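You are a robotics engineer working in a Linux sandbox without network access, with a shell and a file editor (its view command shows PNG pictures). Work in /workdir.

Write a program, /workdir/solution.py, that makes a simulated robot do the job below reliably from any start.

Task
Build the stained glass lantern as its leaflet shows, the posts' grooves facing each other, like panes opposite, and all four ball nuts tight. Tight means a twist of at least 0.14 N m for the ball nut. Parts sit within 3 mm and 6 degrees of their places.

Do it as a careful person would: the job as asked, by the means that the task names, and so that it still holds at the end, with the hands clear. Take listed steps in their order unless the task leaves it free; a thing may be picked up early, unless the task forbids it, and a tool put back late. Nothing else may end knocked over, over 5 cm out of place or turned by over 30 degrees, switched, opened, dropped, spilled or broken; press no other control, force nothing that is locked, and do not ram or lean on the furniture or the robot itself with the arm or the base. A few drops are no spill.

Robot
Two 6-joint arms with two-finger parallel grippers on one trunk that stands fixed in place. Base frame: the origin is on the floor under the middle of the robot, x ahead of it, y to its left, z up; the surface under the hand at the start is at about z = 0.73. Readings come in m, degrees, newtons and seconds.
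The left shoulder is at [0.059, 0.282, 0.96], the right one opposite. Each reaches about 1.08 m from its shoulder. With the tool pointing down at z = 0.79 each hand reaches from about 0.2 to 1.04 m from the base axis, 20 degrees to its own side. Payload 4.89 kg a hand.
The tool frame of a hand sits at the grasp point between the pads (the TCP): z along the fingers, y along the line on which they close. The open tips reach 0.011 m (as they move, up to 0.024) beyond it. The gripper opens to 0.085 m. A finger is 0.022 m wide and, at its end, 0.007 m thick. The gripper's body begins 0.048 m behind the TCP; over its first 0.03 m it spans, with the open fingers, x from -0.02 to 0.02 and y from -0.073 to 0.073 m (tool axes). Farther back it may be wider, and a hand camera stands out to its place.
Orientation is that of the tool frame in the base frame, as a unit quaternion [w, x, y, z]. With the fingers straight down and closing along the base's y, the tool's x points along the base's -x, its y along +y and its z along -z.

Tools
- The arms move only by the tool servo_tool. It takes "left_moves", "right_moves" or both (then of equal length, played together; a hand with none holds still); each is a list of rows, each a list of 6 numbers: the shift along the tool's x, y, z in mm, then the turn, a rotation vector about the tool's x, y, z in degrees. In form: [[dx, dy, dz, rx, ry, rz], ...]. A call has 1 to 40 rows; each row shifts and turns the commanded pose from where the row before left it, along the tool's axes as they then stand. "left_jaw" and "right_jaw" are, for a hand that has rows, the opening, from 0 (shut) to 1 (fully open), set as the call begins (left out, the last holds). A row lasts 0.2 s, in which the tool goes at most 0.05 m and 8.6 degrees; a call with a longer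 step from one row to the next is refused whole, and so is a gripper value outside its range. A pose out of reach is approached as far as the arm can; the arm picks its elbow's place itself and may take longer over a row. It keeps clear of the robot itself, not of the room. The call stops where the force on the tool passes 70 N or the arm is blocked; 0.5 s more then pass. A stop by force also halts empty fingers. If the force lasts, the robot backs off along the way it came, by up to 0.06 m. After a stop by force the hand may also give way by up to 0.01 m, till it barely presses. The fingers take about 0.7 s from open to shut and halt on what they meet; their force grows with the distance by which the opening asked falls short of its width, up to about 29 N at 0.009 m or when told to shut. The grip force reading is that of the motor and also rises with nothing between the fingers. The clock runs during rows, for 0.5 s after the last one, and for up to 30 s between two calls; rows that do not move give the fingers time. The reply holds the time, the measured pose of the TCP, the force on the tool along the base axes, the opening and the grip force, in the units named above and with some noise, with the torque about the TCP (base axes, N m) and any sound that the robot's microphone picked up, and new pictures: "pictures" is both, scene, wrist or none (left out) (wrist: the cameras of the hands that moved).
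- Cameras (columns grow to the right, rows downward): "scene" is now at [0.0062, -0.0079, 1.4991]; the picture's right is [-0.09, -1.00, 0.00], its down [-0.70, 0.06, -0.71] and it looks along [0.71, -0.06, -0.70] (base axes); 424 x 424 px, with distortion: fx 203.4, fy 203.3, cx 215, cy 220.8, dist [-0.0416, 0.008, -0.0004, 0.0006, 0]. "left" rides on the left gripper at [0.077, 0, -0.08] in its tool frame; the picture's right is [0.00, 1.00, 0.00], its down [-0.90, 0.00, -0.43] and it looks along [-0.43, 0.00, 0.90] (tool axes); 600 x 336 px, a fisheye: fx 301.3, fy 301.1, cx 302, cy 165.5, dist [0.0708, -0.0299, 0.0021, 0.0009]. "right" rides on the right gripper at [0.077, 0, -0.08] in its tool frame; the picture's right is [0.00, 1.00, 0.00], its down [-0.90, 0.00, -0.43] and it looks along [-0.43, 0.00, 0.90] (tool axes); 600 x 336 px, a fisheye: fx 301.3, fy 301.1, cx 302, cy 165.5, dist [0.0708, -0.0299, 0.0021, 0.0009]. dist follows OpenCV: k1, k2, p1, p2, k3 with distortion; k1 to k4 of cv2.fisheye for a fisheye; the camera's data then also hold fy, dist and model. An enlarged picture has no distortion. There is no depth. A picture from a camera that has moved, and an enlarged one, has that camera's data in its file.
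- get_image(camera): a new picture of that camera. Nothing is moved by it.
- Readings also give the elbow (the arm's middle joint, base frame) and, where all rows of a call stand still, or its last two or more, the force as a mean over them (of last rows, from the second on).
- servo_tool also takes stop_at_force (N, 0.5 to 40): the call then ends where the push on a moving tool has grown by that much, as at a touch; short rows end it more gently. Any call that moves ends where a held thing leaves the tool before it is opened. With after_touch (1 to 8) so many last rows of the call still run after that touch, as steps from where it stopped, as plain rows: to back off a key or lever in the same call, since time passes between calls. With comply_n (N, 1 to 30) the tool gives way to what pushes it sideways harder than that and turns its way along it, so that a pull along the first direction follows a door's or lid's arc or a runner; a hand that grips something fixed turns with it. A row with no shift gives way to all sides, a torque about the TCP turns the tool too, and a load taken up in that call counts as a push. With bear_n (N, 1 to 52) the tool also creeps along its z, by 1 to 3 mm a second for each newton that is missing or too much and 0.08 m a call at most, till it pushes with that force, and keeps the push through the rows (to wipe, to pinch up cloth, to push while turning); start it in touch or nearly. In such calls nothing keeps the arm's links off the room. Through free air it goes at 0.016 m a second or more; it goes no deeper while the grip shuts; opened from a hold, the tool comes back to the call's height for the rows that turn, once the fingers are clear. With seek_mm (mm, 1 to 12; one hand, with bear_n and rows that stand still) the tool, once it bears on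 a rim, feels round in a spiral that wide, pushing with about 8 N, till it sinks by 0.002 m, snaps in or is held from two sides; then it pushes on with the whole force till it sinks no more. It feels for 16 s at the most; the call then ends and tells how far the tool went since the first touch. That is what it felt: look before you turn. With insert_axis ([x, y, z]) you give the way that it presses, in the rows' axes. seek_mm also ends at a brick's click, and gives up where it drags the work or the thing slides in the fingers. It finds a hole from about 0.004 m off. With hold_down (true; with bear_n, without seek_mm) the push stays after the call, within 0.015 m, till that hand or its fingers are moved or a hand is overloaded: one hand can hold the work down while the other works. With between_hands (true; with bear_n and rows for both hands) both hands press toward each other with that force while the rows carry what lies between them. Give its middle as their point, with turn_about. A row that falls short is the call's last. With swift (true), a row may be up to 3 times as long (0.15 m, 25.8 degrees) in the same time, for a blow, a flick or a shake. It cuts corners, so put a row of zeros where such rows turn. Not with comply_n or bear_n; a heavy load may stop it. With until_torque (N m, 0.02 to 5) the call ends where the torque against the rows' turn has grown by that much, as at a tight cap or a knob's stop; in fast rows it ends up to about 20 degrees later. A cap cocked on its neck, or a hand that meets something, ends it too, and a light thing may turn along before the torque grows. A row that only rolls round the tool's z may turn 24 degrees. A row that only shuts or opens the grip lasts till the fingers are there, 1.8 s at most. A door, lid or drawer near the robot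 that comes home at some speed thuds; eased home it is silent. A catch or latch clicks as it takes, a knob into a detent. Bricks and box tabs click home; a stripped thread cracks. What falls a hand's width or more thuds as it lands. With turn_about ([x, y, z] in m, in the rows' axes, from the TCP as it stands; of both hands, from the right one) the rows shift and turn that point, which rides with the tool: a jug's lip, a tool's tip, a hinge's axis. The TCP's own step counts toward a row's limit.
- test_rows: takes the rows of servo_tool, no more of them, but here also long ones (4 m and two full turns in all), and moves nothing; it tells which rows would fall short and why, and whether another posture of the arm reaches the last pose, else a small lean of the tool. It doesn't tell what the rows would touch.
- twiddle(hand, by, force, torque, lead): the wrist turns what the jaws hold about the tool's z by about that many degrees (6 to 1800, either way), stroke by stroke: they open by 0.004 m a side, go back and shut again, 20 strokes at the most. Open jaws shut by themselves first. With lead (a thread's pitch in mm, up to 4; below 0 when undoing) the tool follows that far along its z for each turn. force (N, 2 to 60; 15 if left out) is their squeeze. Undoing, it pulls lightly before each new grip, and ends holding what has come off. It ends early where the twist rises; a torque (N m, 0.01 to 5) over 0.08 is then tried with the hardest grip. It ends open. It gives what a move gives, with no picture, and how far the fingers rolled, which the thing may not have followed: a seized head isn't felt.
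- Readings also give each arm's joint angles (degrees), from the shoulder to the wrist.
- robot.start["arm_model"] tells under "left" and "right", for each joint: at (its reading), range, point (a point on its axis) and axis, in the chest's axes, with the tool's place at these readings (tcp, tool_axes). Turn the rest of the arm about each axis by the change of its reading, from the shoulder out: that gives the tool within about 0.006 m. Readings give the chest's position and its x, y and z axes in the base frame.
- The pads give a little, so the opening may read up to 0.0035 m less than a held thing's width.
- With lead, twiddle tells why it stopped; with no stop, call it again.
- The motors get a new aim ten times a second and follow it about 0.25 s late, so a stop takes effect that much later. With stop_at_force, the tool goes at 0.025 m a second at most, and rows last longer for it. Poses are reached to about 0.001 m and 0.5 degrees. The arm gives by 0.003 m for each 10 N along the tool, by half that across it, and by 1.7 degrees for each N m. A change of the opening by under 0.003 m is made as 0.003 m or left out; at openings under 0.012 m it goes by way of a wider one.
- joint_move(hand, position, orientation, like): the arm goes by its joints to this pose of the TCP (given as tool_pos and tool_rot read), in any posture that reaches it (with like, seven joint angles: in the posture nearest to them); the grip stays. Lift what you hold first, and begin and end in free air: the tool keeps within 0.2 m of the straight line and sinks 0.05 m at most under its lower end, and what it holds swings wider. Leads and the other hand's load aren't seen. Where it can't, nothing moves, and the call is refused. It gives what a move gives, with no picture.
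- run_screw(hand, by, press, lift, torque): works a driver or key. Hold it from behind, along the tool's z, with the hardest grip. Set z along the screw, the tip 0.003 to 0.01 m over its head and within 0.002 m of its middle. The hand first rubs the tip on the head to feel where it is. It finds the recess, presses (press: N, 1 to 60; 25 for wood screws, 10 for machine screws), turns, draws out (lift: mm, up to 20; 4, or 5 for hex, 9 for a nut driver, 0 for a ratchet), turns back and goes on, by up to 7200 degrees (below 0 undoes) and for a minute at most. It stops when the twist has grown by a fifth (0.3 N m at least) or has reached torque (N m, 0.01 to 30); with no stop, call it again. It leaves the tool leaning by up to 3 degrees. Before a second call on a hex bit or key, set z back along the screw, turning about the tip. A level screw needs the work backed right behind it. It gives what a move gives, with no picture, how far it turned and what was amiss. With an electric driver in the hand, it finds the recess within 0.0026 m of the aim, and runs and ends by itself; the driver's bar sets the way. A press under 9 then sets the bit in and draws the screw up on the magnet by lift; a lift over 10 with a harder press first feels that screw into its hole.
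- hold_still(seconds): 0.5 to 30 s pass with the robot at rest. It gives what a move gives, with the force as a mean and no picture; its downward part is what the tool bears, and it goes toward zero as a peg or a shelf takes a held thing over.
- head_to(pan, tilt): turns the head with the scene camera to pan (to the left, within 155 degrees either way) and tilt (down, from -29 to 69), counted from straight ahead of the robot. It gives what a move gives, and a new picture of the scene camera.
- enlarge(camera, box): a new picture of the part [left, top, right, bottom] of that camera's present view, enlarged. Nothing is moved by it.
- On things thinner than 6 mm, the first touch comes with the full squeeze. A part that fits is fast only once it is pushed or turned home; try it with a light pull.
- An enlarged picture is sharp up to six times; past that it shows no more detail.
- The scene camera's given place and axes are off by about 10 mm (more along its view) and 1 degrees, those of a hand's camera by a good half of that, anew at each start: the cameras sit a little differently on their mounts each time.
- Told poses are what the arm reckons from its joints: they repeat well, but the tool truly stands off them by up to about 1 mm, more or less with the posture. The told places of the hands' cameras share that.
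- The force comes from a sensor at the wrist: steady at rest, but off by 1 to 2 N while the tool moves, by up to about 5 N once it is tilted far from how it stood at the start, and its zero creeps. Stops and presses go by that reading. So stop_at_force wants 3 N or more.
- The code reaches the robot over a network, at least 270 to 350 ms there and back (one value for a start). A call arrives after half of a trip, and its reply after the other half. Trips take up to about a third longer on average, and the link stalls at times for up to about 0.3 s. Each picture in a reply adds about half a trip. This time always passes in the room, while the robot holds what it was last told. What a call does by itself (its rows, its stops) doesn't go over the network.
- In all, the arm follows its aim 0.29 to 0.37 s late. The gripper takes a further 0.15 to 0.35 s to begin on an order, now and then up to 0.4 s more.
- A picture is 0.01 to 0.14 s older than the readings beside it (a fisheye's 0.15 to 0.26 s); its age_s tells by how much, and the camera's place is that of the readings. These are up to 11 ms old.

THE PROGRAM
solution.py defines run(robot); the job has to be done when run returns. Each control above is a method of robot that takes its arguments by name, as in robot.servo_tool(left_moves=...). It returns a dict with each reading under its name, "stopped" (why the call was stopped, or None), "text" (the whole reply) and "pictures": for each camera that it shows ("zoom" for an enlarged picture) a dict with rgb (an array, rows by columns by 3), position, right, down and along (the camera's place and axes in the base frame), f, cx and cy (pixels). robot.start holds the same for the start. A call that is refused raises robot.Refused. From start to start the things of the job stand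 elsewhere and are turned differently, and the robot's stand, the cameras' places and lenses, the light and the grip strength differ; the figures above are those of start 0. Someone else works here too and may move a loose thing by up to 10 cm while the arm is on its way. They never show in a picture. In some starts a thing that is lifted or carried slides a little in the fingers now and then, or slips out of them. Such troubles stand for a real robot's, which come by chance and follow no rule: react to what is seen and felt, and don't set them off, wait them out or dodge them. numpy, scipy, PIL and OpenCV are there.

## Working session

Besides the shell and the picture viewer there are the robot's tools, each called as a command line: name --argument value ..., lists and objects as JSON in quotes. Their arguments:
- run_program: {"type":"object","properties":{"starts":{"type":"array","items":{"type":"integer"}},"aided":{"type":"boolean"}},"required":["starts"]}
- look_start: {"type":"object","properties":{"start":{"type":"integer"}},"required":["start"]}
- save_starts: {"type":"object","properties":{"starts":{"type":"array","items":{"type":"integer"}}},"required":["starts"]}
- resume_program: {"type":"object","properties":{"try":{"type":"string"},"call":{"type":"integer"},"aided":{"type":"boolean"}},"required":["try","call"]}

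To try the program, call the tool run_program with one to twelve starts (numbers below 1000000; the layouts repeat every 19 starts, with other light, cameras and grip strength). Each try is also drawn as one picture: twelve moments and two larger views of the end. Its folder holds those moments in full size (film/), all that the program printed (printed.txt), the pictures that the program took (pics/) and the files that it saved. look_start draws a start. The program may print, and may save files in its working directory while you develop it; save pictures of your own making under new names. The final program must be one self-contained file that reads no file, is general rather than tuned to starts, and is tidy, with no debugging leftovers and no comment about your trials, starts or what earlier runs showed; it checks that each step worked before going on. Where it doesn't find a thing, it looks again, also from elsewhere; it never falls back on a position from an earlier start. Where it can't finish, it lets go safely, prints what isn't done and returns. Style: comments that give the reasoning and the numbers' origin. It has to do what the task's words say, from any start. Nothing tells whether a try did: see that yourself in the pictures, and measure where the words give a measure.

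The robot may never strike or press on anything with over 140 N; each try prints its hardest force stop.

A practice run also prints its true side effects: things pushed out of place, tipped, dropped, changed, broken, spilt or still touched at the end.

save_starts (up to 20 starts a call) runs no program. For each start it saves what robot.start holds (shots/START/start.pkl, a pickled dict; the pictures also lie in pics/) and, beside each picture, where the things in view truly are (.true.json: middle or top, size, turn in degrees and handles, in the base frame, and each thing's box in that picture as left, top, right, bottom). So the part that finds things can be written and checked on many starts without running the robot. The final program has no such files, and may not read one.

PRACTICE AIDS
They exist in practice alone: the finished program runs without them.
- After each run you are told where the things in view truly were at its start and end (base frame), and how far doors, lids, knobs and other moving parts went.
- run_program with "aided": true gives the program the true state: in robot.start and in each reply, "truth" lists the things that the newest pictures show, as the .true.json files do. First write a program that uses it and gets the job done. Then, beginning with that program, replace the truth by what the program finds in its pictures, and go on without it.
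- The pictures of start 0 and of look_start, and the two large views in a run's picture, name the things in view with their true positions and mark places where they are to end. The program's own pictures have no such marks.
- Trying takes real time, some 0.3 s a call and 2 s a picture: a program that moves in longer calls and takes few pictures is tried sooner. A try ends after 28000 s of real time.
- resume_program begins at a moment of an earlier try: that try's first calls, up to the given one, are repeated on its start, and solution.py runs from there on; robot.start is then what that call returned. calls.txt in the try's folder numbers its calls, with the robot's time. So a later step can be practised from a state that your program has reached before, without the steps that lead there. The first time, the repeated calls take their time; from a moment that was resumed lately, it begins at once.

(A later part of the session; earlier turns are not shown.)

```bash
cd /workdir; cat src/a_geom.py src/b_parts.py src/c_vision.py src/d_arm.py
```

```text
from collections import namedtuple
from contextlib import suppress
from copy import copy
from functools import lru_cache, partial
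from itertools import groupby, product

import cv2
import numpy as np
from scipy.cluster.vq import kmeans2
from scipy.spatial.transform import Rotation

# ---------------------------------------------------------------- geometry
# Lengths are in mm and angles in degrees throughout. A pose is a 4 x 4 matrix.

X, Y, Z = np.eye(3)


def rot(vector):
    """Rotation matrix of a rotation vector."""
    return cv2.Rodrigues(np.radians(np.asarray(vector, float)))[0]


def rotvec(matrix):
    return Rotation.from_matrix(matrix[:3, :3]).as_rotvec(degrees=True)


def pose(place=(0, 0, 0), turn=np.eye(3)):
    out = np.eye(4)
    out[:3, :3], out[:3, 3] = turn[:3, :3], place
    return out


def shift(x=0.0, y=0.0, z=0.0):
    return pose((x, y, z))


def spin(axis, angle):
    return pose(turn=rot(np.asarray(axis) * angle))


def flat(place, yaw=0.0):
    """Pose of a thing that stands level."""
    return pose(place, rot(Z * yaw))


def nudge(x):
    """Pose of three shifts and a rotation vector."""
    return pose(x[:3], rot(x[3:6]))


def inv(T):
    return pose(-T[:3, :3].T @ T[:3, 3], T[:3, :3].T)


def apply(T, points):
    return np.asarray(points, float) @ T[:3, :3].T + T[:3, 3]


def at(T):
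    return T[:3, 3].copy()


def norm(v):
    return float(np.linalg.norm(v))


def unit(v):
    return np.asarray(v, float) / max(norm(v), 1e-9)


def heading(v):
    return float(np.degrees(np.arctan2(v[1], v[0])))


def yaw_of(T):
    return heading(T[:3, 0])


def tilt_of(T):
    return float(np.degrees(np.arccos(np.clip(T[2, 2], -1, 1))))


def wrap(angle, period=360.0):
    return (angle + period / 2) % period - period / 2


class Shape:
    """A surface of convex quads, and the edges by which a picture shows it.

    An edge is (vertex, vertex, face, face). With faces -1 it is a crease and always shows;
    else it lies in a smooth surface and shows only where it forms the outline.
    """

    def __init__(self, vertices, faces, edges):
        self.vertices = np.asarray(vertices, float)
        self.faces = np.asarray(faces, int).reshape(-1, 4)
        self.edges = np.asarray(edges, int).reshape(-1, 4)

    def __add__(self, other):
        nv, nf = len(self.vertices), len(self.faces)
        edges = other.edges + [nv, nv, nf, nf]
        edges[other.edges < 0] = -1
        return Shape(np.vstack([self.vertices, other.vertices]),
                     np.vstack([self.faces, other.faces + nv]), np.vstack([self.edges, edges]))

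    def placed(self, T):
        return Shape(apply(T, self.vertices), self.faces, self.edges)

    def blind(self):
        """The same surface, only to hide what lies behind it."""
        return Shape(self.vertices, self.faces, [])


NOTHING = Shape(np.zeros((0, 3)), [], [])


def join(shapes):
    shapes = list(shapes)
    return sum(shapes[1:], shapes[0])


def lathe(profile, sides=24, crease=30):
    """Turns (radius, z) points about z. With four sides it is square, the radius half a side."""
    profile = np.asarray(profile, float)
    angles = (np.arange(sides) + 0.5) * 2 * np.pi / sides
    ring = np.c_[np.cos(angles), np.sin(angles)] * (np.sqrt(2) if sides == 4 else 1)
    vertices = [(*(r * d), z) for r, z in profile for d in ring]
    slope = [heading(d) for d in np.diff(profile, axis=0)]
    faces, edges = [], []
    for i, (r, _) in enumerate(profile):
        for k in range(sides):
            a, b = i * sides + k, i * sides + (k + 1) % sides
            last = i == len(profile) - 1
            if not last:
                faces.append((a, b, b + sides, a + sides))
                if abs(profile[i + 1, 1] - profile[i, 1]) > 0.01:
                    before = i * sides + (k - 1) % sides
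                    edges.append((a, a + sides, -1, -1) if sides == 4 else (a, a + sides, a, before))
            if r > 0.01:
                sharp = i == 0 or last or abs(wrap(slope[i] - slope[i - 1])) > crease
                edges.append((a, b, -1, -1) if sharp else (a, b, a, a - sides))
    return Shape(vertices, faces, edges)


def prism(outline, z0, z1):
    """The walls over a closed outline."""
    n = len(outline)
    vertices = [(x, y, z) for z in (z0, z1) for x, y in outline]
    pairs = [(k, (k + 1) % n) for k in range(n)]
    edges = [e for a, b in pairs for e in ((a, b, -1, -1), (a + n, b + n, -1, -1), (a, a + n, -1, -1))]
    return Shape(vertices, [(a, b, b + n, a + n) for a, b in pairs], edges)


def box(x0, x1, y0, y1, z0, z1):
    walls = prism([(x0, y0), (x1, y0), (x1, y1), (x0, y1)], z0, z1)
    return Shape(walls.vertices, np.vstack([walls.faces, [(0, 1, 2, 3), (4, 5, 6, 7)]]), walls.edges)


# ---------------------------------------------------------------- the kit
# The sizes were measured on the parts. Each part has its origin in the middle of its underside.

TABLE = 730.0           # as the task gives it; the cameras measure the last millimetres
BOARD = 10.0            # the two boards on which the kit is laid out
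PITCH, ROWS = 44.0, 130.0       # on their board, posts and panes stand in two rows
PEGS = PITCH * np.array([1.5, 0.5, -0.5, -1.5])
PLATE, RING = 22.0, 2.7         # top of the base plate, and height of the ring on it
ROD_AT, ROD_TOP = 45.05, 150.0
POST_H, PANE_H, PANE_W, PANE_T, FRAME_H = 110.0, 108.0, 77.0, 3.6, 8.0
FRAME_Z = PLATE + POST_H
NUT_Z = FRAME_Z + FRAME_H
ROOF_PLUG = 6.0
LEAFLET_LEAN = 0.15     # mm back for each mm up, at the least
CORNERS = [(1, 1), (-1, 1), (-1, -1), (1, -1)]

ROD = (lathe([(3.45, PLATE), (3.45, 127), (2.9, 130.5)], 4)
       + lathe([(2.95, 130.5), (2.95, 148.5), (2.0, ROD_TOP), (0, ROD_TOP)], 12))
RODS = [ROD.placed(shift(ROD_AT * x, ROD_AT * y)) for x, y in CORNERS]
# The plate's edges are rounded, so its outline shows short of its top and its underside.
BASE = (lathe([(65.85, 1.7), (65.85, PLATE - 1.7), (0, PLATE - 1.7)], 4) + join(RODS)
        + lathe([(27.45, PLATE + RING), (23.45, PLATE + RING)]))
DISH = lathe([(0, 0), (23.1, 0), (23.1, 11.3), (20.05, 11.3), (20.05, 2.2), (0, 2.2)])
HOLLOW = lathe([(20.05, 11.3)])
LIGHT = lathe([(0, 0), (19.1, 0), (19.1, 14.5), (0, 14.5)])
NUT = lathe([(2.6, 0), (10.05, 0), (10.05, 12.1), (7, 12.1), (3.9, 15), (5.8, 17), (6.55, 21.2),
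             (3, 24.2), (0, 25)], 16, 25)
# A post has a square bore, and grooves in its faces toward +x and +y.
POST = (prism([(-10, -10), (10, -10), (10, -2.9), (5.7, -2.9), (5.7, 2.9), (10, 2.9), (10, 10),
               (2.9, 10), (2.9, 5.7), (-2.9, 5.7), (-2.9, 10), (-10, 10)], 0, POST_H)
        + lathe([(3.95, 0), (3.95, POST_H)], 4)
        + join(box(*r, 0, POST_H).blind() for r in [(-10, -4, -10, 10), (-4, 10, -10, -4), (4, 5.6, -4, 5.6),
                                                    (-4, 4, 4, 5.6), (3, 10, 3, 10)]))
POST_TOP = Shape(POST.vertices, POST.faces, POST.edges[(POST.vertices[POST.edges[:, :2], 2] > 1).all(1)])
FRAME = (lathe([(31, 0), (59, 0), (59, FRAME_H), (31, FRAME_H), (31, 0)], 4)
         + join(lathe([(3.5, 0), (3.5, FRAME_H)], 12).placed(shift(ROD_AT * x, ROD_AT * y)) for x, y in CORNERS))
ROOF = (lathe([(30, 0), (30, ROOF_PLUG), (35.05, ROOF_PLUG), (35.05, 8.7), (0, 8.7)], 4)
        + lathe([(31, 8.7), (8, 32)], 4).blind() + lathe([(10.05, 32), (10.05, 34.1), (0, 34.1)], 4)
        + lathe([(0, 40.2), (8.95, 40.2), (8.95, 51.7), (0, 51.7)], 16))
# The board of the posts, from their row, and on it the rails between which the panes stand.
RACK = [(-33, 215, -97, 97, -BOARD, 0)] + [(ROWS - 30, ROWS + 30, y - 9, y + 9, 0, 15) for y in PEGS]
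TRAY = (-135, 135, -104.5, 104.5, 0, BOARD)
TRAY_BARS = [(-4, 128, y - 4.5, y + 4.5, BOARD, 22) for y in (11, 65)]        # the frame rests on these


def make_pane():
    """Glass in the x-z plane with a round lead along each of its four edges."""
    r = PANE_T / 2
    x, z = PANE_W / 2 - r, PANE_H - r

    def lead(length):
        return lathe([(0, -r), (0.7 * r, -0.7 * r), (r, 0), (r, length), (0.7 * r, length + 0.7 * r),
                      (0, length + r)], 8, 60)
    return (join(lead(z - r).placed(shift(s * x, 0, r)) for s in (-1, 1))
            + join(lead(2 * x).placed(shift(-x, 0, h) @ spin(Y, 90)) for h in (r, z))
            + box(-x, x, -0.8, 0.8, r, z).blind())


PANE = make_pane()
GLASS = np.array([[(x, 0, PANE_H / 2 + z) for z in range(-45, 46, 5)] for x in range(-30, 31, 5)])     # where its colours are read


# ---------------------------------------------------------------- the gripper
# The told mount of a hand camera, in the tool frame. The true one is found at each start.
MOUNT = pose((77, 0, -80.2), rot(Y * -25.5) @ rot(Z * 90))
PAD = 11.0              # half a finger's width


def tip_z(opening):
    """How far the finger tips reach beyond the TCP: they swing on links 57.5 mm long."""
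    return np.sqrt(57.5 ** 2 - (opening / 2 - 5.7) ** 2) - 33.6


def finger_cover(opening):
    """What the fingers and their links hide from the camera."""
    t, half = tip_z(opening), opening / 2
    return join(box(-x, x, s * (half + near), s * (half + far), t - back, t - front).blind()
                for s in (-1, 1) for x, near, far, front, back in
                [(11.6, 0.2, 7.5, -0.3, 38), (8, 7, 19, 8, 38), (20, 0, 36, 37, 70), (20, -half, 40, 72, 90)])


@lru_cache(None)
def hand_balls(opening):
    """The gripper and its camera as balls (x, y, z, radius) in the tool frame; the last eight are its back part."""
    t, half = tip_z(opening), opening / 2
    knuckle = np.array([55 + 0.083 * opening, -64 - 0.27 * opening])
    side = [(x, half + 3.5, t - 3.5 - 6 * k, 3.5) for x in (-7.5, -2.5, 2.5, 7.5) for k in range(6)]
    side += [(x, half + y, t - 0.5, 0.5) for x in (-10, 10) for y in (0.5, 6.5)]
    side += [(0, half + 9.5, t - 16, 7.5), (0, half + 11, t - 27, 8.5)]
    for x in (-9, 9):
        for k in np.linspace(0, 1, 4):
            side.append((x, *((1 - k) * np.array([half + 10, t - 45]) + k * np.array([15, -77])), 10.5))
            side.append((x, *((1 - k) * np.array([half + 23, t - 50]) + k * knuckle), 10.5))
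    side = np.array(side + [(0, 26, -88, 22), (-38, 8, -102, 20)])
    back = [(0, 0, -85, 22), (55, 0, -107, 13)] + [(83, y, -93, 20) for y in (-14, 0, 14)]
    return np.vstack([side, side * [1, -1, 1, 1], back, [(0, 0, z, 41) for z in (-125, -160, -195)]])


# ---------------------------------------------------------------- fitting shapes to pictures

class Picture:
    """An enlarged (so undistorted) picture, with the pose of the tool that carried the camera."""

    def __init__(self, data, hand):
        self.rgb, self.f, self.middle = data['rgb'], data['f'], np.array([data['cx'], data['cy']])
        axes = Rotation.from_matrix(np.array([data['right'], data['down'], data['along']]).T).as_matrix()
        self.tool = pose(np.array(data['position']) * 1000, axes) @ inv(MOUNT)
        self.hand, self.own = hand, finger_cover(hand.opening) + hand.carried
        self.plain = False      # a plain picture shows outlines only
        # Logarithms make an edge equally strong in light and in shadow; the 25 tames dark grain.
        self.logs = np.log(cv2.GaussianBlur(self.rgb.astype(np.float32), (0, 0), 0.8) + 25)

    @property
    def camera(self):
        return self.tool @ self.hand.mount

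    def pixels(self, points):
        """Pixels of points in the camera's frame."""
        return points[:, :2] / np.maximum(points[:, 2:], 1) * self.f + self.middle

    def project(self, points):
        return self.pixels(apply(inv(self.camera), np.reshape(points, (-1, 3))))

    def holds(self, uv, margin=4):
        height, width = self.rgb.shape[:2]
        return ((uv > margin) & (uv < [width - 1 - margin, height - 1 - margin])).all(-1)

    def cover(self):
        """The hand's own fingers and what they carry, in the base frame."""
        return self.own.placed(self.tool)


def hidden(points, shape):
    """Which points lie behind the shape; both in the camera's frame."""
    quads = shape.vertices[shape.faces]
    normals = np.cross(quads[:, 2] - quads[:, 0], quads[:, 3] - quads[:, 1])
    offsets = (normals * quads[:, 0]).sum(1)
    share = offsets / (points @ normals.T + 1e-12)
    hit = (share > 0) & (share < 1 - 0.8 / np.linalg.norm(points, axis=1, keepdims=True))
    for k in range(4):
        hit &= points @ (np.cross(quads[:, k], quads[:, (k + 1) % 4]) * np.sign(offsets)[:, None]).T >= 0
    return hit.any(1)


def silhouette(picture, vertices, faces):
    """What these faces, given in the camera's frame, cover of the picture, at half its size."""
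    mask = np.zeros(picture.rgb[::2, ::2].shape[:2], np.uint8)
    for quad in np.round(np.clip(picture.pixels(vertices), -1e4, 1e4)[faces] * 4).astype(np.int32):
        cv2.fillConvexPoly(mask, quad, 1, shift=3)
    return mask


def edge_points(picture, shape, spacing):
    """Evenly spaced visible points on the edges of a shape that is given in the camera's frame."""
    V, quads, edges = shape.vertices, shape.vertices[shape.faces], shape.edges
    facing = (np.cross(quads[:, 2] - quads[:, 0], quads[:, 3] - quads[:, 1]) * quads[:, 0]).sum(1) > 0
    edges = edges[((edges[:, 2] < 0) | (facing[edges[:, 2]] != facing[edges[:, 3]])) & (V[edges[:, :2], 2] > 15).all(1)]
    along = picture.pixels(V[edges[:, 1]]) - picture.pixels(V[edges[:, 0]])
    lengths = np.linalg.norm(along, axis=1)
    ends = np.r_[0, np.cumsum(np.minimum(lengths, 1500))]
    marks = np.arange(spacing / 2, ends[-1], spacing)
    k = np.searchsorted(ends, marks, 'right') - 1
    i, j, t = edges[k, 0], edges[k, 1], (marks - ends[k]) / (ends[k + 1] - ends[k])
    t = (t * V[i, 2] / (t * V[i, 2] + (1 - t) * V[j, 2]))[:, None]
    points = V[i] * (1 - t) + V[j] * t
    uv = picture.pixels(points)
    ok = picture.holds(uv)
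    if picture.plain:
        body = silhouette(picture, V, shape.faces[np.isin(shape.faces[:, 0], shape.edges[:, :2])])
        ok[ok] = cv2.erode(body, np.ones((3, 3), np.uint8))[tuple(np.round(uv[ok, ::-1].T / 2).astype(int))] == 0
    ok[ok] = ~hidden(points[ok], shape)
    return i[ok], j[ok], t[ok], uv[ok], (along[k] / lengths[k, None])[ok]


def edges_near(picture, uv, tangents, reach):
    """Offsets and strengths (0 to 1) of the four strongest parallel edges within reach of each point."""
    normals, steps = tangents[:, ::-1] * [-1, 1], np.arange(-reach - 2, reach + 3)
    lines = []
    for side in (-2, 0, 2):
        grid = (uv[:, None] + normals[:, None] * steps[:, None] + tangents[:, None] * side).astype(np.float32)
        lines.append(cv2.remap(picture.logs, grid[..., 0], grid[..., 1], cv2.INTER_LINEAR,
                               borderMode=cv2.BORDER_REPLICATE))
    mean = sum(lines) / 3
    slope = (np.linalg.norm(mean[:, 2:] - mean[:, :-2], axis=2) / 2
             - np.linalg.norm(lines[2] - lines[0], axis=2)[:, 1:-1] / 4)
    left, mid, right = slope[:, :-2], slope[:, 1:-1], slope[:, 2:]
    peaks = np.where((mid >= left) & (mid > right), np.maximum(mid - 0.008, 0), 0)     # 0.008 is grain
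    offsets = steps[2:-2] + np.clip((left - right) / np.minimum(2 * (left + right - 2 * mid), -1e-9), -0.5, 0.5)
    best = np.argsort(-peaks, 1)[:, :4]
    peaks = np.take_along_axis(peaks, best, 1)
    return normals, np.take_along_axis(offsets, best, 1), peaks / (peaks + 0.04)


def fit(pictures, scene, spread, reaches, start=None, spacing=5):
    """Finds the parameters x at which the edges of scene(x) lie on edges of the pictures.

    scene(x) gives one shape for each picture, in its camera's frame; spread says how far from 0
    each parameter may be. Each model point is drawn softly to the edges near it, less and less far.
    Returns x and, for each picture, the share of the points that ended on an edge.
    """
    spread = np.asarray(spread, float)
    x = np.zeros(len(spread)) if start is None else np.array(start, float)
    quality = np.zeros(len(pictures))
    for reach in reaches:
        moved = [scene(x + 0.01 * step) for step in np.eye(len(x))]
        rows = []
        for n, (picture, shape) in enumerate(zip(pictures, scene(x))):
            i, j, t, uv, tangents = edge_points(picture, shape, spacing)
            if len(i) >= 12:
                normals, offsets, strengths = edges_near(picture, uv, tangents, reach)
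                slopes = [((picture.pixels(m[n].vertices[i] * (1 - t) + m[n].vertices[j] * t) - uv) * normals).sum(1)
                          for m in moved]
                rows.append((np.transpose(slopes) / 0.01, offsets, strengths, np.full(len(i), n)))
        if not rows:
            return x, np.zeros(len(pictures))
        J, offsets, strengths, owner = (np.concatenate(part) for part in zip(*rows))
        dx = np.zeros(len(x))
        for sigma in np.geomspace(reach / 2, max(reach / 8, 0.8), 12):
            pull = strengths * np.exp(-0.5 * ((offsets - (J @ dx)[:, None]) / sigma) ** 2)
            pull /= pull.sum(1, keepdims=True) + 0.3
            weight = 0.25 / sigma ** 2          # neighbouring points err alike, so four count as one
            dx = np.linalg.solve(J.T @ (J * pull.sum(1, keepdims=True)) * weight + np.diag(spread ** -2),
                                 J.T @ (pull * offsets).sum(1) * weight - x / spread ** 2)
        x = x + dx
        near = ((np.abs(offsets - (J @ dx)[:, None]) < 1.6) * strengths).max(1)
        quality = np.array([np.minimum(near[owner == n] * 4, 1).mean() if (owner == n).any() else 0.0
                            for n in range(len(pictures))])
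    return x, quality


def fit_pose(pictures, shape, guess, spread, reaches=(16, 8, 4, 3), axes=None, others=None, spacing=5, spare=0):
    """Pose of one shape near a guess, and the share of its edges that all but spare pictures confirm.
    spread: shifts along and turns about the given axes. others: a shape that may stand in front."""
    axes = shift(*at(guess)) if axes is None else axes
    rest = inv(axes) @ guess
    cameras = [inv(p.camera) for p in pictures]
    covers = [(p.cover() if others is None else p.cover() + others.blind()).placed(c) for p, c in zip(pictures, cameras)]

    def scene(x):
        return [shape.placed(c @ axes @ nudge(x) @ rest) + cover for c, cover in zip(cameras, covers)]
    x, quality = fit(pictures, scene, np.maximum(spread, 1e-3), reaches, spacing=spacing)
    return axes @ nudge(x) @ rest, float(np.sort(quality)[spare])

# ---------------------------------------------------------------- room and arm

class Trouble(Exception):
    """A step did not work; the text says why."""


class Lost(Trouble):
    """What a hand held has left its fingers."""


class Blind(Trouble):
    """A hand has no place from which to look at something."""


class Room:
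    """What the arms must keep clear of, as named lists of boxes (pose of the middle, half sizes)."""

    def __init__(self):
        self.things, self.lists = {}, {}
        self.put_table(TABLE)
        self.put('trunk', np.eye(4), [(-165, 165, -520, 520, 580, 820), (-110, 50, -70, 70, 800, 1600)])

    def put(self, name, T, boxes):
        """Boxes are (x0, x1, y0, y1, z0, z1) in the frame T."""
        self.things[name] = [(T @ shift(*np.reshape(b, (3, 2)).mean(1)), np.ptp(np.reshape(b, (3, 2)), axis=1) / 2)
                             for b in boxes]
        self.lists = {}

    def put_table(self, height):
        self.put('table', np.eye(4), [(-300, 1700, -1500, 1500, 500, height)])

    def remove(self, name):
        self.put(name, np.eye(4), [])

    def gaps(self, balls, without=()):
        """For each ball, how far it stays from the nearest thing."""
        if without not in self.lists:
            boxes = [b for name, part in self.things.items() for b in part if name not in without]
            self.lists[without] = np.array([b[0] for b in boxes]), np.array([b[1] for b in boxes])
        poses, halves = self.lists[without]
        out = np.abs((balls[None, :, :3] - poses[:, None, :3, 3]) @ poses[:, :3, :3]) - halves[:, None]
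        return (np.linalg.norm(np.maximum(out, 0), axis=2) + np.minimum(out.max(2), 0)).min(0) - balls[:, 3]


def hand_pose(place, yaw, pitch=0.0):
    """Fingers down. At yaw 0 the camera is on the robot's side; pitch above 0 raises the camera."""
    return pose(place, rot(Z * yaw) @ rot(Y * (180 + pitch)))


def moved_balls(T, balls):
    return np.c_[apply(T, balls[:, :3]), balls[:, 3]]


def ball_gap(some, others):
    return (np.linalg.norm(some[:, None, :3] - others[:, :3], axis=2) - some[:, 3:] - others[:, 3]).min()


def between(start, goal, step, turn):
    """Evenly spaced poses after start, up to goal."""
    way, angle = at(goal) - at(start), rotvec(inv(start) @ goal)
    count = max(int(np.ceil(max(norm(way) / step, norm(angle) / turn))), 1)
    return [pose(at(start) + way * k / count, start[:3, :3] @ rot(angle * k / count)) for k in range(1, count)] + [goal]


class Arm:
    """The kinematics of one arm in its usual, elbow-up posture. The lengths are those of arm_model."""
    UPPER, FORE, SIDE, WRIST, HAND = 425.0, 392.0, 133.3, 100.0, 242.0

    def __init__(self, side, start):
        self.sign = 1 if side == 'right' else -1
        self.foot = (np.array(start['chest position']) + start['arm_model'][side]['point'][0]) * 1000

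    def joints(self, T):
        """(heading, shoulder, elbow, wrist pitch, wrist tilt, roll) for a tool pose, or None."""
        z = T[:3, 2]
        wrist = at(T) - self.HAND * z - self.foot
        radius = np.hypot(wrist[0], wrist[1])
        if radius < self.SIDE + 60:
            return None
        turn = heading(wrist) - self.sign * np.degrees(np.arcsin(self.SIDE / radius))
        R = rot(Z * turn)
        across = R[:, 1]
        link = unit(np.cross(z, across))
        end = (wrist - self.WRIST * link) @ R
        cosine = (end[0] ** 2 + end[2] ** 2 - self.UPPER ** 2 - self.FORE ** 2) / (2 * self.UPPER * self.FORE)
        if abs(cosine) > 1:
            return None
        elbow = np.arccos(cosine)
        shoulder = np.arctan2(end[0], end[2]) - np.arctan2(self.FORE * np.sin(elbow), self.UPPER + self.FORE * cosine)
        pitch, tilt = np.arctan2(-link[2], link @ R[:, 0]), np.arcsin(np.clip(z @ across, -1, 1))
        roll = np.arctan2(np.cross(-link, T[:3, 0]) @ z, -link @ T[:3, 0])
        return np.r_[turn, np.degrees([shoulder, elbow, pitch, tilt, roll])]

    def chain(self, q):
        """Tool pose, and the places of the elbow and the three wrist joints."""
        R = rot(Z * q[0])
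        elbow = self.foot + R @ rot(Y * q[1]) @ Z * self.UPPER
        first = elbow + R @ rot(Y * (q[1] + q[2])) @ Z * self.FORE
        second = first + R[:, 1] * self.sign * self.SIDE
        R = R @ rot(Y * q[3])
        third = second + R[:, 0] * self.WRIST
        R = R @ rot(X * q[4]) @ rot(Y * 180) @ rot(Z * q[5])
        return pose(third + R[:, 2] * self.HAND, R), np.array([elbow, first, second, third])

    @staticmethod
    def allowed(q, spare=0):
        """Within the joint ranges of arm_model, and clear of the stretched arm and the wrist's dead point."""
        return (q is not None and -85 < q[1] < 105 and 14 + spare < q[2] < 158 and -55 < q[1] + q[2] - q[3] < 260
                and abs(q[4]) < 68 and abs(q[5]) < 172)

    def balls(self, q):
        """Forearm and wrist as balls. The housing at the forearm's end stands out by 70 mm."""
        elbow, first, second, third = self.chain(q)[1]
        return np.array([(*elbow, 80), *((*(elbow + (first - elbow) * k), 48) for k in (0.3, 0.5, 0.7, 0.85)),
                         (*first, 72), (*(first + second) / 2, 48), (*second, 62), (*third, 62)])
```

```bash
cd /workdir; cat src/e_hand.py src/f_survey.py
```

```text
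class Hand:
    """One arm with its gripper and camera: readings, pictures and checked moves."""

    def __init__(self, robot, side, room):
        self.robot, self.side, self.room = robot, side, room
        self.arm = Arm(side, robot.start)
        self.lens = {k: v for k, v in robot.start['pictures'][side].items() if k != 'rgb'}
        self.mount = MOUNT
        self.wood = None                    # the table's colour in this camera
        self.table = TABLE                  # the table's height as this arm reckons
        self.carry()
        self.slips = []                     # for each picture, how the camera's told pose stood off the readings
        self.parking = hand_pose((320, -self.arm.sign * 340, 1100), 0)
        self.other = None
        self.read(robot.start)
        self.stand_by()

    def read(self, reply):
        w, x, y, z = reply[self.side + '_tool_rot']
        self.pose = pose(np.array(reply[self.side + '_tool_pos']) * 1000, Rotation.from_quat([x, y, z, w]).as_matrix())
        self.force = np.array(reply[self.side + '_force'], float)
        self.torque = np.array(reply[self.side + '_ft_torque'], float)
        self.opening = reply[self.side + '_grip_width'] * 1000
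        self.stopped, self.text = reply['stopped'], reply['text']

    def carry(self, part=None):
        """Notes what the hand holds, in the tool frame: as balls to keep clear, and as a shape that blocks the view."""
        self.load = moved_balls(part.held, part.kind.balls) if part else np.zeros((0, 4))
        self.carried = part.kind.bulk.placed(part.held) if part else NOTHING

    # ---- plain moves

    def play(self, poses, opening=None, **options):
        """Runs through these tool poses, one row each; returns why it stopped, or None.
        Rows count from the commanded pose, which lies within a millimetre of the measured one."""
        if opening is not None:
            options[self.side + '_jaw'] = float(np.clip(opening / 85, 0, 1))
        steps = [inv(a) @ b for a, b in zip([self.pose] + poses, poses)]
        rows = [np.round([*at(s), *rotvec(s)], 4).tolist() for s in steps]
        for first in range(0, len(rows), 40):
            self.read(self.robot.servo_tool(**{self.side + '_moves': rows[first:first + 40]}, **options))
            if len(self.load) and 'left the tool' in (self.stopped or ''):
                raise Lost('it slipped out of the fingers')
            if self.stopped:
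                break
        return self.stopped

    def line(self, goal, step=35.0, turn=7.0, rest=0, **options):
        return self.play(between(self.pose, goal, step, turn) + [goal] * rest, **options)

    def rest(self, rows=3, **options):
        return self.play([self.pose] * rows, **options)

    def move(self, way, step=15.0, **options):
        return self.line(shift(*way) @ self.pose, step, **options)

    def settle(self, goal, point=(0, 0, 0), within=0.3, tries=10):
        """Brings a point that rides with the tool to its place; across the tool it counts most.
        The joints stick and then overshoot by some 0.3 mm, so small misses are corrected only in part."""
        for _ in range(tries):
            miss, twist = apply(goal, point) - apply(self.pose, point), rotvec(goal @ inv(self.pose))
            if norm(miss @ goal[:3, :3] * [1, 1, 0.4]) < within and norm(twist) < 0.45:
                break
            pivot = shift(*apply(self.pose, point))
            step = np.r_[miss * max(0.55, 1 - 0.35 / max(norm(miss), 0.1)), twist * (0.8 if norm(twist) > 0.35 else 0)]
            if self.line(pivot @ nudge(step) @ inv(pivot) @ self.pose, 10, rest=2):
                break

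    # ---- planned moves

    def stand_by(self, T=None):
        """Notes where this arm waits, for the other one to keep clear of it."""
        T = self.pose if T is None else T
        self.waiting = np.vstack([moved_balls(T, hand_balls(85)), self.arm.balls(self.arm.joints(T))])

    def clearance(self, T, opening=None, without=(), load=None):
        """The least gap of hand, load and arm at this tool pose; far below zero if it is out of reach."""
        q = self.arm.joints(T)
        if not self.arm.allowed(q):
            return -1e3
        own = moved_balls(T, hand_balls(round(self.opening if opening is None else opening)))
        load = moved_balls(T, self.load if load is None else load)
        links = self.arm.balls(q)
        # The links' places are known less well than the fingers', and the other arm's least.
        return min(self.room.gaps(np.vstack([own, load]), without).min(), self.room.gaps(links).min() - 10,
                   ball_gap(np.vstack([own[-8:], load]), links[:6]),
                   ball_gap(np.vstack([own[-8:], load, links]), self.other.waiting) - 25)

    def sweep(self, start, goal):
        """Poses on a straight way, along which the last joint turns evenly and so stays within its range."""
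        rolls = [self.arm.joints(T) for T in (start, goal)]
        if any(q is None for q in rolls):
            return None
        axis = np.cross(start[:3, 2], goal[:3, 2])
        swing = unit(axis) * np.degrees(np.arctan2(norm(axis), start[:3, 2] @ goal[:3, 2]))
        change = rolls[1] - rolls[0]
        count = int(max(norm(at(goal) - at(start)) / 35, (norm(swing) + abs(change[5]) + abs(change[0])) / 8)) + 1
        poses = []
        for k in np.arange(1, count) / count:
            q = self.arm.joints(pose(at(start) * (1 - k) + at(goal) * k, rot(swing * k) @ start[:3, :3]))
            if q is None:
                return None
            poses.append(self.arm.chain(np.r_[q[:5], rolls[0][5] + change[5] * k])[0])
        return poses + [goal]

    def raised(self, T, height):
        """This pose lifted to a height, and drawn toward the shoulder if the arm needs that."""
        T = shift(z=max(height - T[2, 3], 0)) @ T
        for _ in range(30):
            if self.arm.allowed(self.arm.joints(T), 3):
                break
            T = shift(*unit((self.arm.foot - at(T)) * [1, 1, 0]) * 10) @ T
        return T

    def gap(self, T, opening):
        """The clearance while the fingers go to an opening: as they shut, they grow narrower but reach farther."""
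        return min(self.clearance(T, o) for o in {round(self.opening), round(self.opening if opening is None else opening)})

    def route(self, goal, opening=None, margin=15.0):
        """A clear way to the goal: straight, over the top, or by way of the open space before the robot."""
        start = self.pose
        ends = [min(self.gap(T, opening), margin) - 1 for T in (start, goal)]
        if ends[1] < -1:
            return None
        options = [[]]
        for hub in (False, True):
            for height in (850, 900, 950, 1000, 1050, 1100):
                middle = (480, -self.arm.sign * 170, height)
                options.append([self.raised(start, height), *[pose(middle, T) for T in (start, goal) if hub],
                                self.raised(goal, height)])
        for stops in options:
            legs = [self.sweep(a, b) for a, b in zip([start] + stops, stops + [goal])
                    if not np.allclose(a, b, atol=1e-4)]
            if any(leg is None for leg in legs):
                continue
            poses = [start]
            for T in sum(legs, []):
                poses += between(poses[-1], T, 45, 8.4)
            # Over its ends the way may be as tight as they are; it has to open out from there.
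            if all(self.gap(T, opening) >= min(margin, *(gap + 0.1 * norm((at(T) - at(end))[:2])
                                                         for gap, end in zip(ends, (start, goal))))
                   for a, b in zip(poses, poses[1:]) for T in between(a, b, 18, 8.5)):
                return poses[1:] or [goal]
        return None

    def travel(self, goal, opening=None, rest=2):
        opening = None if len(self.load) else opening
        poses = self.route(goal, opening)
        if poses is None:
            self.get_clear()
            poses = self.route(goal, opening)
        if poses is None:
            raise Trouble(f'the {self.side} hand has no clear way')
        # Where the way is tight the hand goes by feel: at speed it cuts corners and would not stop in time.
        tight = [min(self.gap(T, opening) for T in between(a, b, 18, 8.5)) < 10 for a, b in zip([self.pose] + poses, poses)]
        for by_feel, rows in groupby(zip(tight, poses), lambda row: row[0]):
            leg = [T for _, T in rows]
            log(' tight leg', len(leg), pp(leg[-1])) if by_feel else None
            if self.play(leg + leg[-1:] * rest, opening, **{'stop_at_force': 12} if by_feel else {}):
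                raise Trouble(f'the {self.side} hand was stopped on its way: {self.stopped}')

    def get_clear(self):
        """Goes straight up, by feel, for as long as the hand or its load seem to be in touch with something.
        Where that leaves no way into the open, it goes on in steps toward more room."""
        for _ in range(5):
            if (self.clearance(self.pose) > 1 or not self.arm.allowed(self.arm.joints(shift(z=30) @ self.pose))
                    or self.move((0, 0, 30), 5, rest=2, stop_at_force=12)):
                break
        for _ in range(8):
            room = self.clearance(self.pose)
            if room > 40 or self.route(self.parking):
                break
            steps = [shift(*20 * unit(way)) @ self.pose for way in product((-1, 0, 1), (-1, 0, 1), (0, 1, 2)) if any(way)]
            steps = [T for T in steps if all(self.clearance(U) > min(room, 5) - 1 for U in between(self.pose, T, 7, 7))]
            log(' back out', room, len(steps))
            if not steps or self.line(max(steps, key=lambda T: self.clearance(T) + 0.1 * T[2, 3]), 5, rest=2, stop_at_force=12):
                break

    def effort(self, T):
        """A rough count of the rows that it takes to get to a pose."""
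        here, there = self.arm.joints(self.pose), self.arm.joints(T)
        return norm(at(T) - at(self.pose)) / 35 + np.abs(there - here)[3:].sum() / 8

    def park(self):
        """Draws the hand back over the near edge of the table, out of the other arm's way."""
        self.travel(self.parking, 85)
        self.stand_by()

    # ---- looking

    def viewpoint(self, target, distance, yaw, slant):
        """Tool pose from which the camera sees the target in the free part of its picture, 18 degrees
        from the fingers' direction, along a line that is slant degrees off the vertical."""
        T = hand_pose((0, 0, 0), yaw, 18 - slant)
        return pose(target - apply(T, at(self.mount) + rot(Y * -18) @ Z * distance), T)

    def yaw(self):
        return heading(-self.pose[:3, 0])

    def look(self, target, distance, yaw, slant, opening, through=None, taken=()):
        """Goes to a free viewpoint as near to the wish as can be. With through (names that do not count)
        nothing may stand in the line of sight; taken are camera poses from which the view has to differ."""
        options = sorted(((abs(turn) / 30 + abs(tip) / 12 + far * 8, distance * (1 + far), yaw + turn, slant + tip)
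                          for turn in range(-180, 180, 20) for tip in (0, -12, 12, -24, 24) for far in (0, 0.25, 0.6)))
        for _, *view in options:
            T = self.viewpoint(target, *view)
            ray = at(T @ self.mount) - target
            sight = np.array([(*(target + unit(ray) * d), 9) for d in range(22, 200, 12)])
            if (any(unit(ray) @ unit(at(camera) - target) > np.cos(np.radians(20)) for camera in taken)
                    or through is not None and self.room.gaps(sight, through + ('tray', 'rack')).min() < 0):
                continue
            if self.clearance(T, max(opening, self.opening)) > 18 and self.route(T, opening):
                return self.travel(T, opening, 3)
        raise Blind(f'the {self.side} hand has no place to look from')

    def box_round(self, points, margin=1.15):
        """The box of the fisheye picture that holds these points; no enlargement is sharp past six times."""
        seen = apply(inv(self.pose @ self.mount), np.reshape(points, (-1, 3)))
        radius = np.hypot(seen[:, 0], seen[:, 1])
        angle = np.arctan2(radius, seen[:, 2])
        bent = angle * np.polyval(np.r_[self.lens['dist'][::-1], 1], angle ** 2)
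        uv = seen[:, :2] * (self.lens['f'] * bent / np.maximum(radius, 1e-6))[:, None] + [self.lens['cx'], self.lens['cy']]
        half = np.clip(np.ptp(uv, axis=0).max() / 2 * margin, 50, 168)
        middle = np.clip((uv.min(0) + uv.max(0)) / 2, half, np.array([600, 336]) - half)
        return [int(round(v)) for v in (*(middle - half), *(middle + half))]

    def picture(self, box):
        picture = Picture(self.robot.enlarge(camera=self.side, box=box)['pictures']['zoom'], self)
        # The camera's told pose is finer than the readings but stands off them: by a nearly fixed amount,
        # and by a shift that turns with the tool if its told place on the hand is not the usual one.
        tool = picture.tool
        self.slips.append((tool[:3, :3], at(tool) - at(self.pose), rotvec(tool @ inv(self.pose))))
        axes, shifts, twists = (np.array(column) for column in zip(*self.slips))
        A = (axes - axes.mean(0)).reshape(-1, 3)
        riding = axes @ np.linalg.solve(A.T @ A + 0.01 * np.eye(3), A.T @ shifts.ravel())
        picture.tool = pose(at(tool) - riding[-1] - np.median((shifts - riding)[-9:], axis=0),
                            rot(-np.median(twists[-9:], axis=0)) @ tool[:3, :3])
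        return picture

    def picture_of(self, points, margin=1.15):
        return self.picture(self.box_round(points, margin))


# ---------------------------------------------------------------- finding things by their colour

def tints(rgb):
    """Per pixel: log red/green, log green/blue and log green. Shade changes only the last;
    the 45 makes up for the cameras' darkening of dark tones."""
    logs = np.log(cv2.GaussianBlur(rgb.astype(np.float32), (0, 0), 1.2) + 45)
    return np.dstack([logs[..., 0] - logs[..., 1], logs[..., 1] - logs[..., 2], logs[..., 1]])


def table_tint(pictures):
    """The table's colour as one camera sees it: it fills most of the pictures and is yellower than walls and floor."""
    pixels = np.vstack([tints(p.rgb)[::6, ::6, :2].reshape(-1, 2) for p in pictures])
    guess = np.median(pixels[pixels[:, 1] > np.percentile(pixels[:, 1], 45)], axis=0)
    return np.median(pixels[(np.abs(pixels - guess) < (0.06, 0.1)).all(1)], axis=0)


def against_table(picture):
    """The tints less those of the lit table in the same picture, which takes out cast and exposure."""
    out = tints(picture.rgb) - np.r_[picture.hand.wood, 0].astype(np.float32)
    pixels = out[::4, ::4].reshape(-1, 3)
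    wood = pixels[(np.abs(pixels[:, :2]) < (0.06, 0.1)).all(1), 2]
    wood = wood if len(wood) > 0.04 * len(pixels) else pixels[:, 2] - 0.3       # else paper or wall fills it
    out[..., 2] -= np.median(wood[wood > np.percentile(wood, 80) - 0.2])
    return out


def ramp(value, zero, one):
    return np.clip((value - zero) / (one - zero), 0, 1)


# How much a pixel looks like each material. Measured against the table: brass (0.07, 0.6, -0.2), in a
# highlight (0.05, 0.35, 0.4); roof (-0.64, 0.75, 0); base (-0.21, -0.31, -0.6); posts and frame
# (0.12, 0.23, -0.2); wax and paper (-0.12, -0.2, 0.4); ivory glass (-0.08, -0.1, 0.34); boards (0, -0.02, -0.35).
MATERIALS = {
    'brass': lambda a, b, l: ramp(a, -0.15, -0.05) * ramp(b, 0.15, 0.28) * ramp(b - 2.5 * a, 0.08, 0.2),
    'green': lambda a, b, l: ramp(a, -0.15, -0.35) * ramp(b, 0, 0.2),
    'navy': lambda a, b, l: ramp(a, -0.1, -0.16) * ramp(b, -0.15, -0.23) * ramp(l, -0.2, -0.4),
    'beech': lambda a, b, l: ramp(a, 0.04, 0.085) * ramp(b, 0.06, 0.14) * ramp(b - 2.5 * a, 0.25, 0.1),
    'white': lambda a, b, l: ramp(b, -0.08, -0.14) * ramp(l, 0, 0.2),
    'board': lambda a, b, l: ramp(l, -0.12, -0.25) * ramp(a, -0.14, -0.1),
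    'grey': lambda a, b, l: ramp(a + b, -0.18, -0.24),
    'wood': lambda a, b, l: ramp(a + b, -0.24, -0.18) * ramp(l, -0.85, -0.7),
    'glass': lambda a, b, l: np.max([ramp(np.abs(a), 0.08, 0.14), ramp(np.abs(b), 0.12, 0.22), ramp(l, 0.14, 0.26)], axis=0),
    'bare': lambda a, b, l: ramp(np.abs(a), 0.08, 0.06) * ramp(np.abs(b), 0.18, 0.14) * ramp(l, -0.3, -0.24),
}


class Overview:
    """Pictures of the table, laid out flat as maps. Rows run along x and columns along y."""

    def __init__(self, pictures, middle=(680, -150), reach=610, step=2.0):
        self.pictures, self.tints, self.step = pictures, [against_table(p) for p in pictures], step
        self.xs, self.ys = (np.arange(m - reach, m + reach, step) for m in middle[:2])
        self.grid = np.stack(np.meshgrid(self.xs, self.ys, indexing='ij'), -1)
        self.free = [1 - cv2.resize(silhouette(p, apply(inv(p.hand.mount), p.own.vertices), p.own.faces), p.rgb.shape[1::-1])
                     for p in pictures]

    def hide(self, boxes, margin=3.0):
        """Takes no more notice of what these boxes cover in the pictures."""
        for T, half in boxes:
            corners = apply(T, (half + margin) * [(x, y, z) for x, y in CORNERS for z in (-1, 1)])
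            for picture, free in zip(self.pictures, self.free):
                uv = np.clip(picture.project(corners), -3e4, 3e4)
                cv2.fillConvexPoly(free, cv2.convexHull(uv.astype(np.int32)), 0)

    def layer(self, material, height):
        """Map of a material at a height over the table, each spot from the picture that looks
        straightest down on it; and where any picture shows it."""
        points = np.dstack([self.grid, np.full(self.grid.shape[:2], TABLE + height)]).reshape(-1, 3)
        out, nearest = np.zeros(self.grid.shape[:2], np.float32), np.full(self.grid.shape[:2], np.inf)
        for picture, tint, free in zip(self.pictures, self.tints, self.free):
            u, v = picture.project(points).T.reshape(2, *out.shape).astype(np.float32)
            away = np.linalg.norm(self.grid - at(picture.camera)[:2], axis=2)
            use = (cv2.remap(free, u, v, cv2.INTER_NEAREST) > 0) & (away < nearest)
            share = cv2.blur(MATERIALS[material](*cv2.split(tint)), (3, 3))
            out[use], nearest[use] = cv2.remap(share, u, v, cv2.INTER_LINEAR)[use], away[use]
        return out, np.isfinite(nearest)

    def spots(self, material, heights, pattern, size, yaws, least=0.45):
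        """(score, x, y, yaw) of the places where a pattern fits best. pattern(x, y) gives where the
        material has to be and where it must not be; the score is the difference of the two shares."""
        image = np.mean([self.layer(material, h)[0] for h in heights], axis=0)
        span = np.arange(-(size // self.step), size // self.step + 1) * self.step
        local = np.stack(np.meshgrid(span, span, indexing='ij'), -1)
        scores = []
        for yaw in yaws:
            inside, outside = pattern(*np.moveaxis(local @ rot(Z * yaw)[:2, :2], -1, 0))
            kernel = (inside / inside.sum() - outside / outside.sum()).astype(np.float32)
            scores.append(cv2.filter2D(image, -1, kernel, borderType=cv2.BORDER_CONSTANT))
        best, found = cv2.GaussianBlur(np.max(scores, axis=0), (0, 0), 0.7), []
        while best.max() > least:
            i, j = np.unravel_index(best.argmax(), best.shape)
            found.append((float(best[i, j]), *self.grid[i, j], yaws[np.argmax([s[i, j] for s in scores])]))
            best[np.linalg.norm(self.grid - self.grid[i, j], axis=2) < 0.8 * size] = 0
        return found


def discs(inner, gap, outer):
    return lambda x, y: (np.hypot(x, y) < inner, (np.hypot(x, y) > gap) & (np.hypot(x, y) < outer))


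def squares(hole, half, rim, longer=0.0):
    def pattern(x, y):
        m = np.maximum(np.abs(x) - longer, np.abs(y))
        return (m > hole + 2) & (m < half - 2), (m < hole - 2) | ((m > half + 3) & (m < half + rim))
    return pattern


def post_row(x, y):
    away = np.hypot(x, np.abs(np.abs(y) - PITCH) - PITCH / 2)
    return away < 9, (away > 16) & (away < 28)


def post_square(x, y):
    m = np.maximum(np.abs(x), np.abs(y))
    return np.maximum(np.abs(np.abs(x) - ROD_AT), np.abs(np.abs(y) - ROD_AT)) < 9, (m > 60) & (m < 72)


# For each kind of part: material, heights, pattern, the pattern's radius, the turns to try.
LOOKS = {
    'base': ('navy', [16], squares(-9, 66, 20), 120, range(0, 90, 5)),
    'framed base': ('beech', [NUT_Z], squares(31, 59, 14), 102, range(0, 90, 5)),
    'posted base': ('beech', [FRAME_Z], post_square, 102, range(0, 90, 5)),
    'frame': ('beech', [29], squares(31, 59, 14), 102, range(0, 90, 5)),
    'tray': ('board', [BOARD], squares(-99, 104.5, 45, 30.5), 234, range(0, 180, 3)),
    'roof': ('green', [22], squares(-9, 32, 14), 64, range(0, 90, 8)),
    'light': ('white', [18], discs(16, 27, 36), 36, [0]),
    'dish': ('brass', [12], discs(21, 28, 36), 36, [0]),
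    'nut': ('brass', [13], discs(9, 17, 24), 24, [0]),
    'rack': ('beech', [20, 45, 70, 95, 116], post_row, 96, range(-90, 90, 3)),
    'standing post': ('beech', [20, 45, 70, 95, 116], discs(9, 17, 26), 26, [0]),
    'post': ('beech', [18], squares(-99, 10, 14, 45), 74, range(0, 180, 4)),
    'pane': ('glass', [8], squares(-99, 38.5, 14, 15.5), 86, range(0, 180, 4)),
}


def room_limits(overview):
    """The table's near edge, its back and right edge, where the walls are, and the foot line of each leaflet."""
    wood, seen = overview.layer('wood', 0)
    top = cv2.morphologyEx((wood > 0.5).astype(np.uint8), cv2.MORPH_OPEN, np.ones((9, 9), np.uint8))
    _, labels, stats, _ = cv2.connectedComponentsWithStats(top)
    top = labels == 1 + stats[1:, cv2.CC_STAT_AREA].argmax()
    rows = top.sum(1) > 100
    right = np.median(overview.ys[top[rows].argmax(1)])
    back = np.median(overview.xs[::-1][top[::-1, (overview.ys > right + 20) & (overview.ys < right + 150)].argmax(0)])
    front = np.median(overview.xs[top[:, (overview.ys > right + 20) & (overview.ys < 300)].argmax(0)])
    # A leaflet is a big sheet of paper on the table; its printed pictures are holes in it.
    paper = (seen & (wood < 0.5) & (overview.layer('navy', 0)[0] < 0.5)).astype(np.uint8)
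    paper[(overview.xs < overview.xs[rows].min() + 250) | (overview.xs > back - 12)] = 0
    paper[:, (overview.ys < right + 60)] = 0
    paper = cv2.morphologyEx(cv2.morphologyEx(paper, cv2.MORPH_OPEN, np.ones((4, 4), np.uint8)), cv2.MORPH_CLOSE,
                             np.ones((5, 5), np.uint8))
    count, labels, stats, _ = cv2.connectedComponentsWithStats(paper)
    grey, sheets = overview.layer('grey', 0)[0], []         # a board in the shade is dark, but not grey
    for k in range(1, count):
        cells = overview.grid[labels == k]
        if stats[k, cv2.CC_STAT_AREA] * overview.step ** 2 > 9000 and np.ptp(cells[:, 1]) > 200 and grey[labels == k].mean() > 0.6:
            hull = cv2.convexHull(cells.astype(np.float32))[:, 0]
            # Its foot is the longest side of its outline that faces the robot.
            a, b = max(zip(hull, np.roll(hull, -1, axis=0)),
                       key=lambda e: (e[0][1] - e[1][1]) * (abs(e[0][0] - e[1][0]) < 0.6 * abs(e[0][1] - e[1][1])))
            T = flat((*(a + b) / 2, TABLE), heading(a - b) - 90)
            local = apply(inv(T), np.c_[cells, np.zeros(len(cells))])
            across = local[local[:, 0] < 25, 1]
            sheets.append((T @ shift(y=(across.max() + across.min()) / 2), np.ptp(across) / 2))
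    return front, back, right, sheets
```

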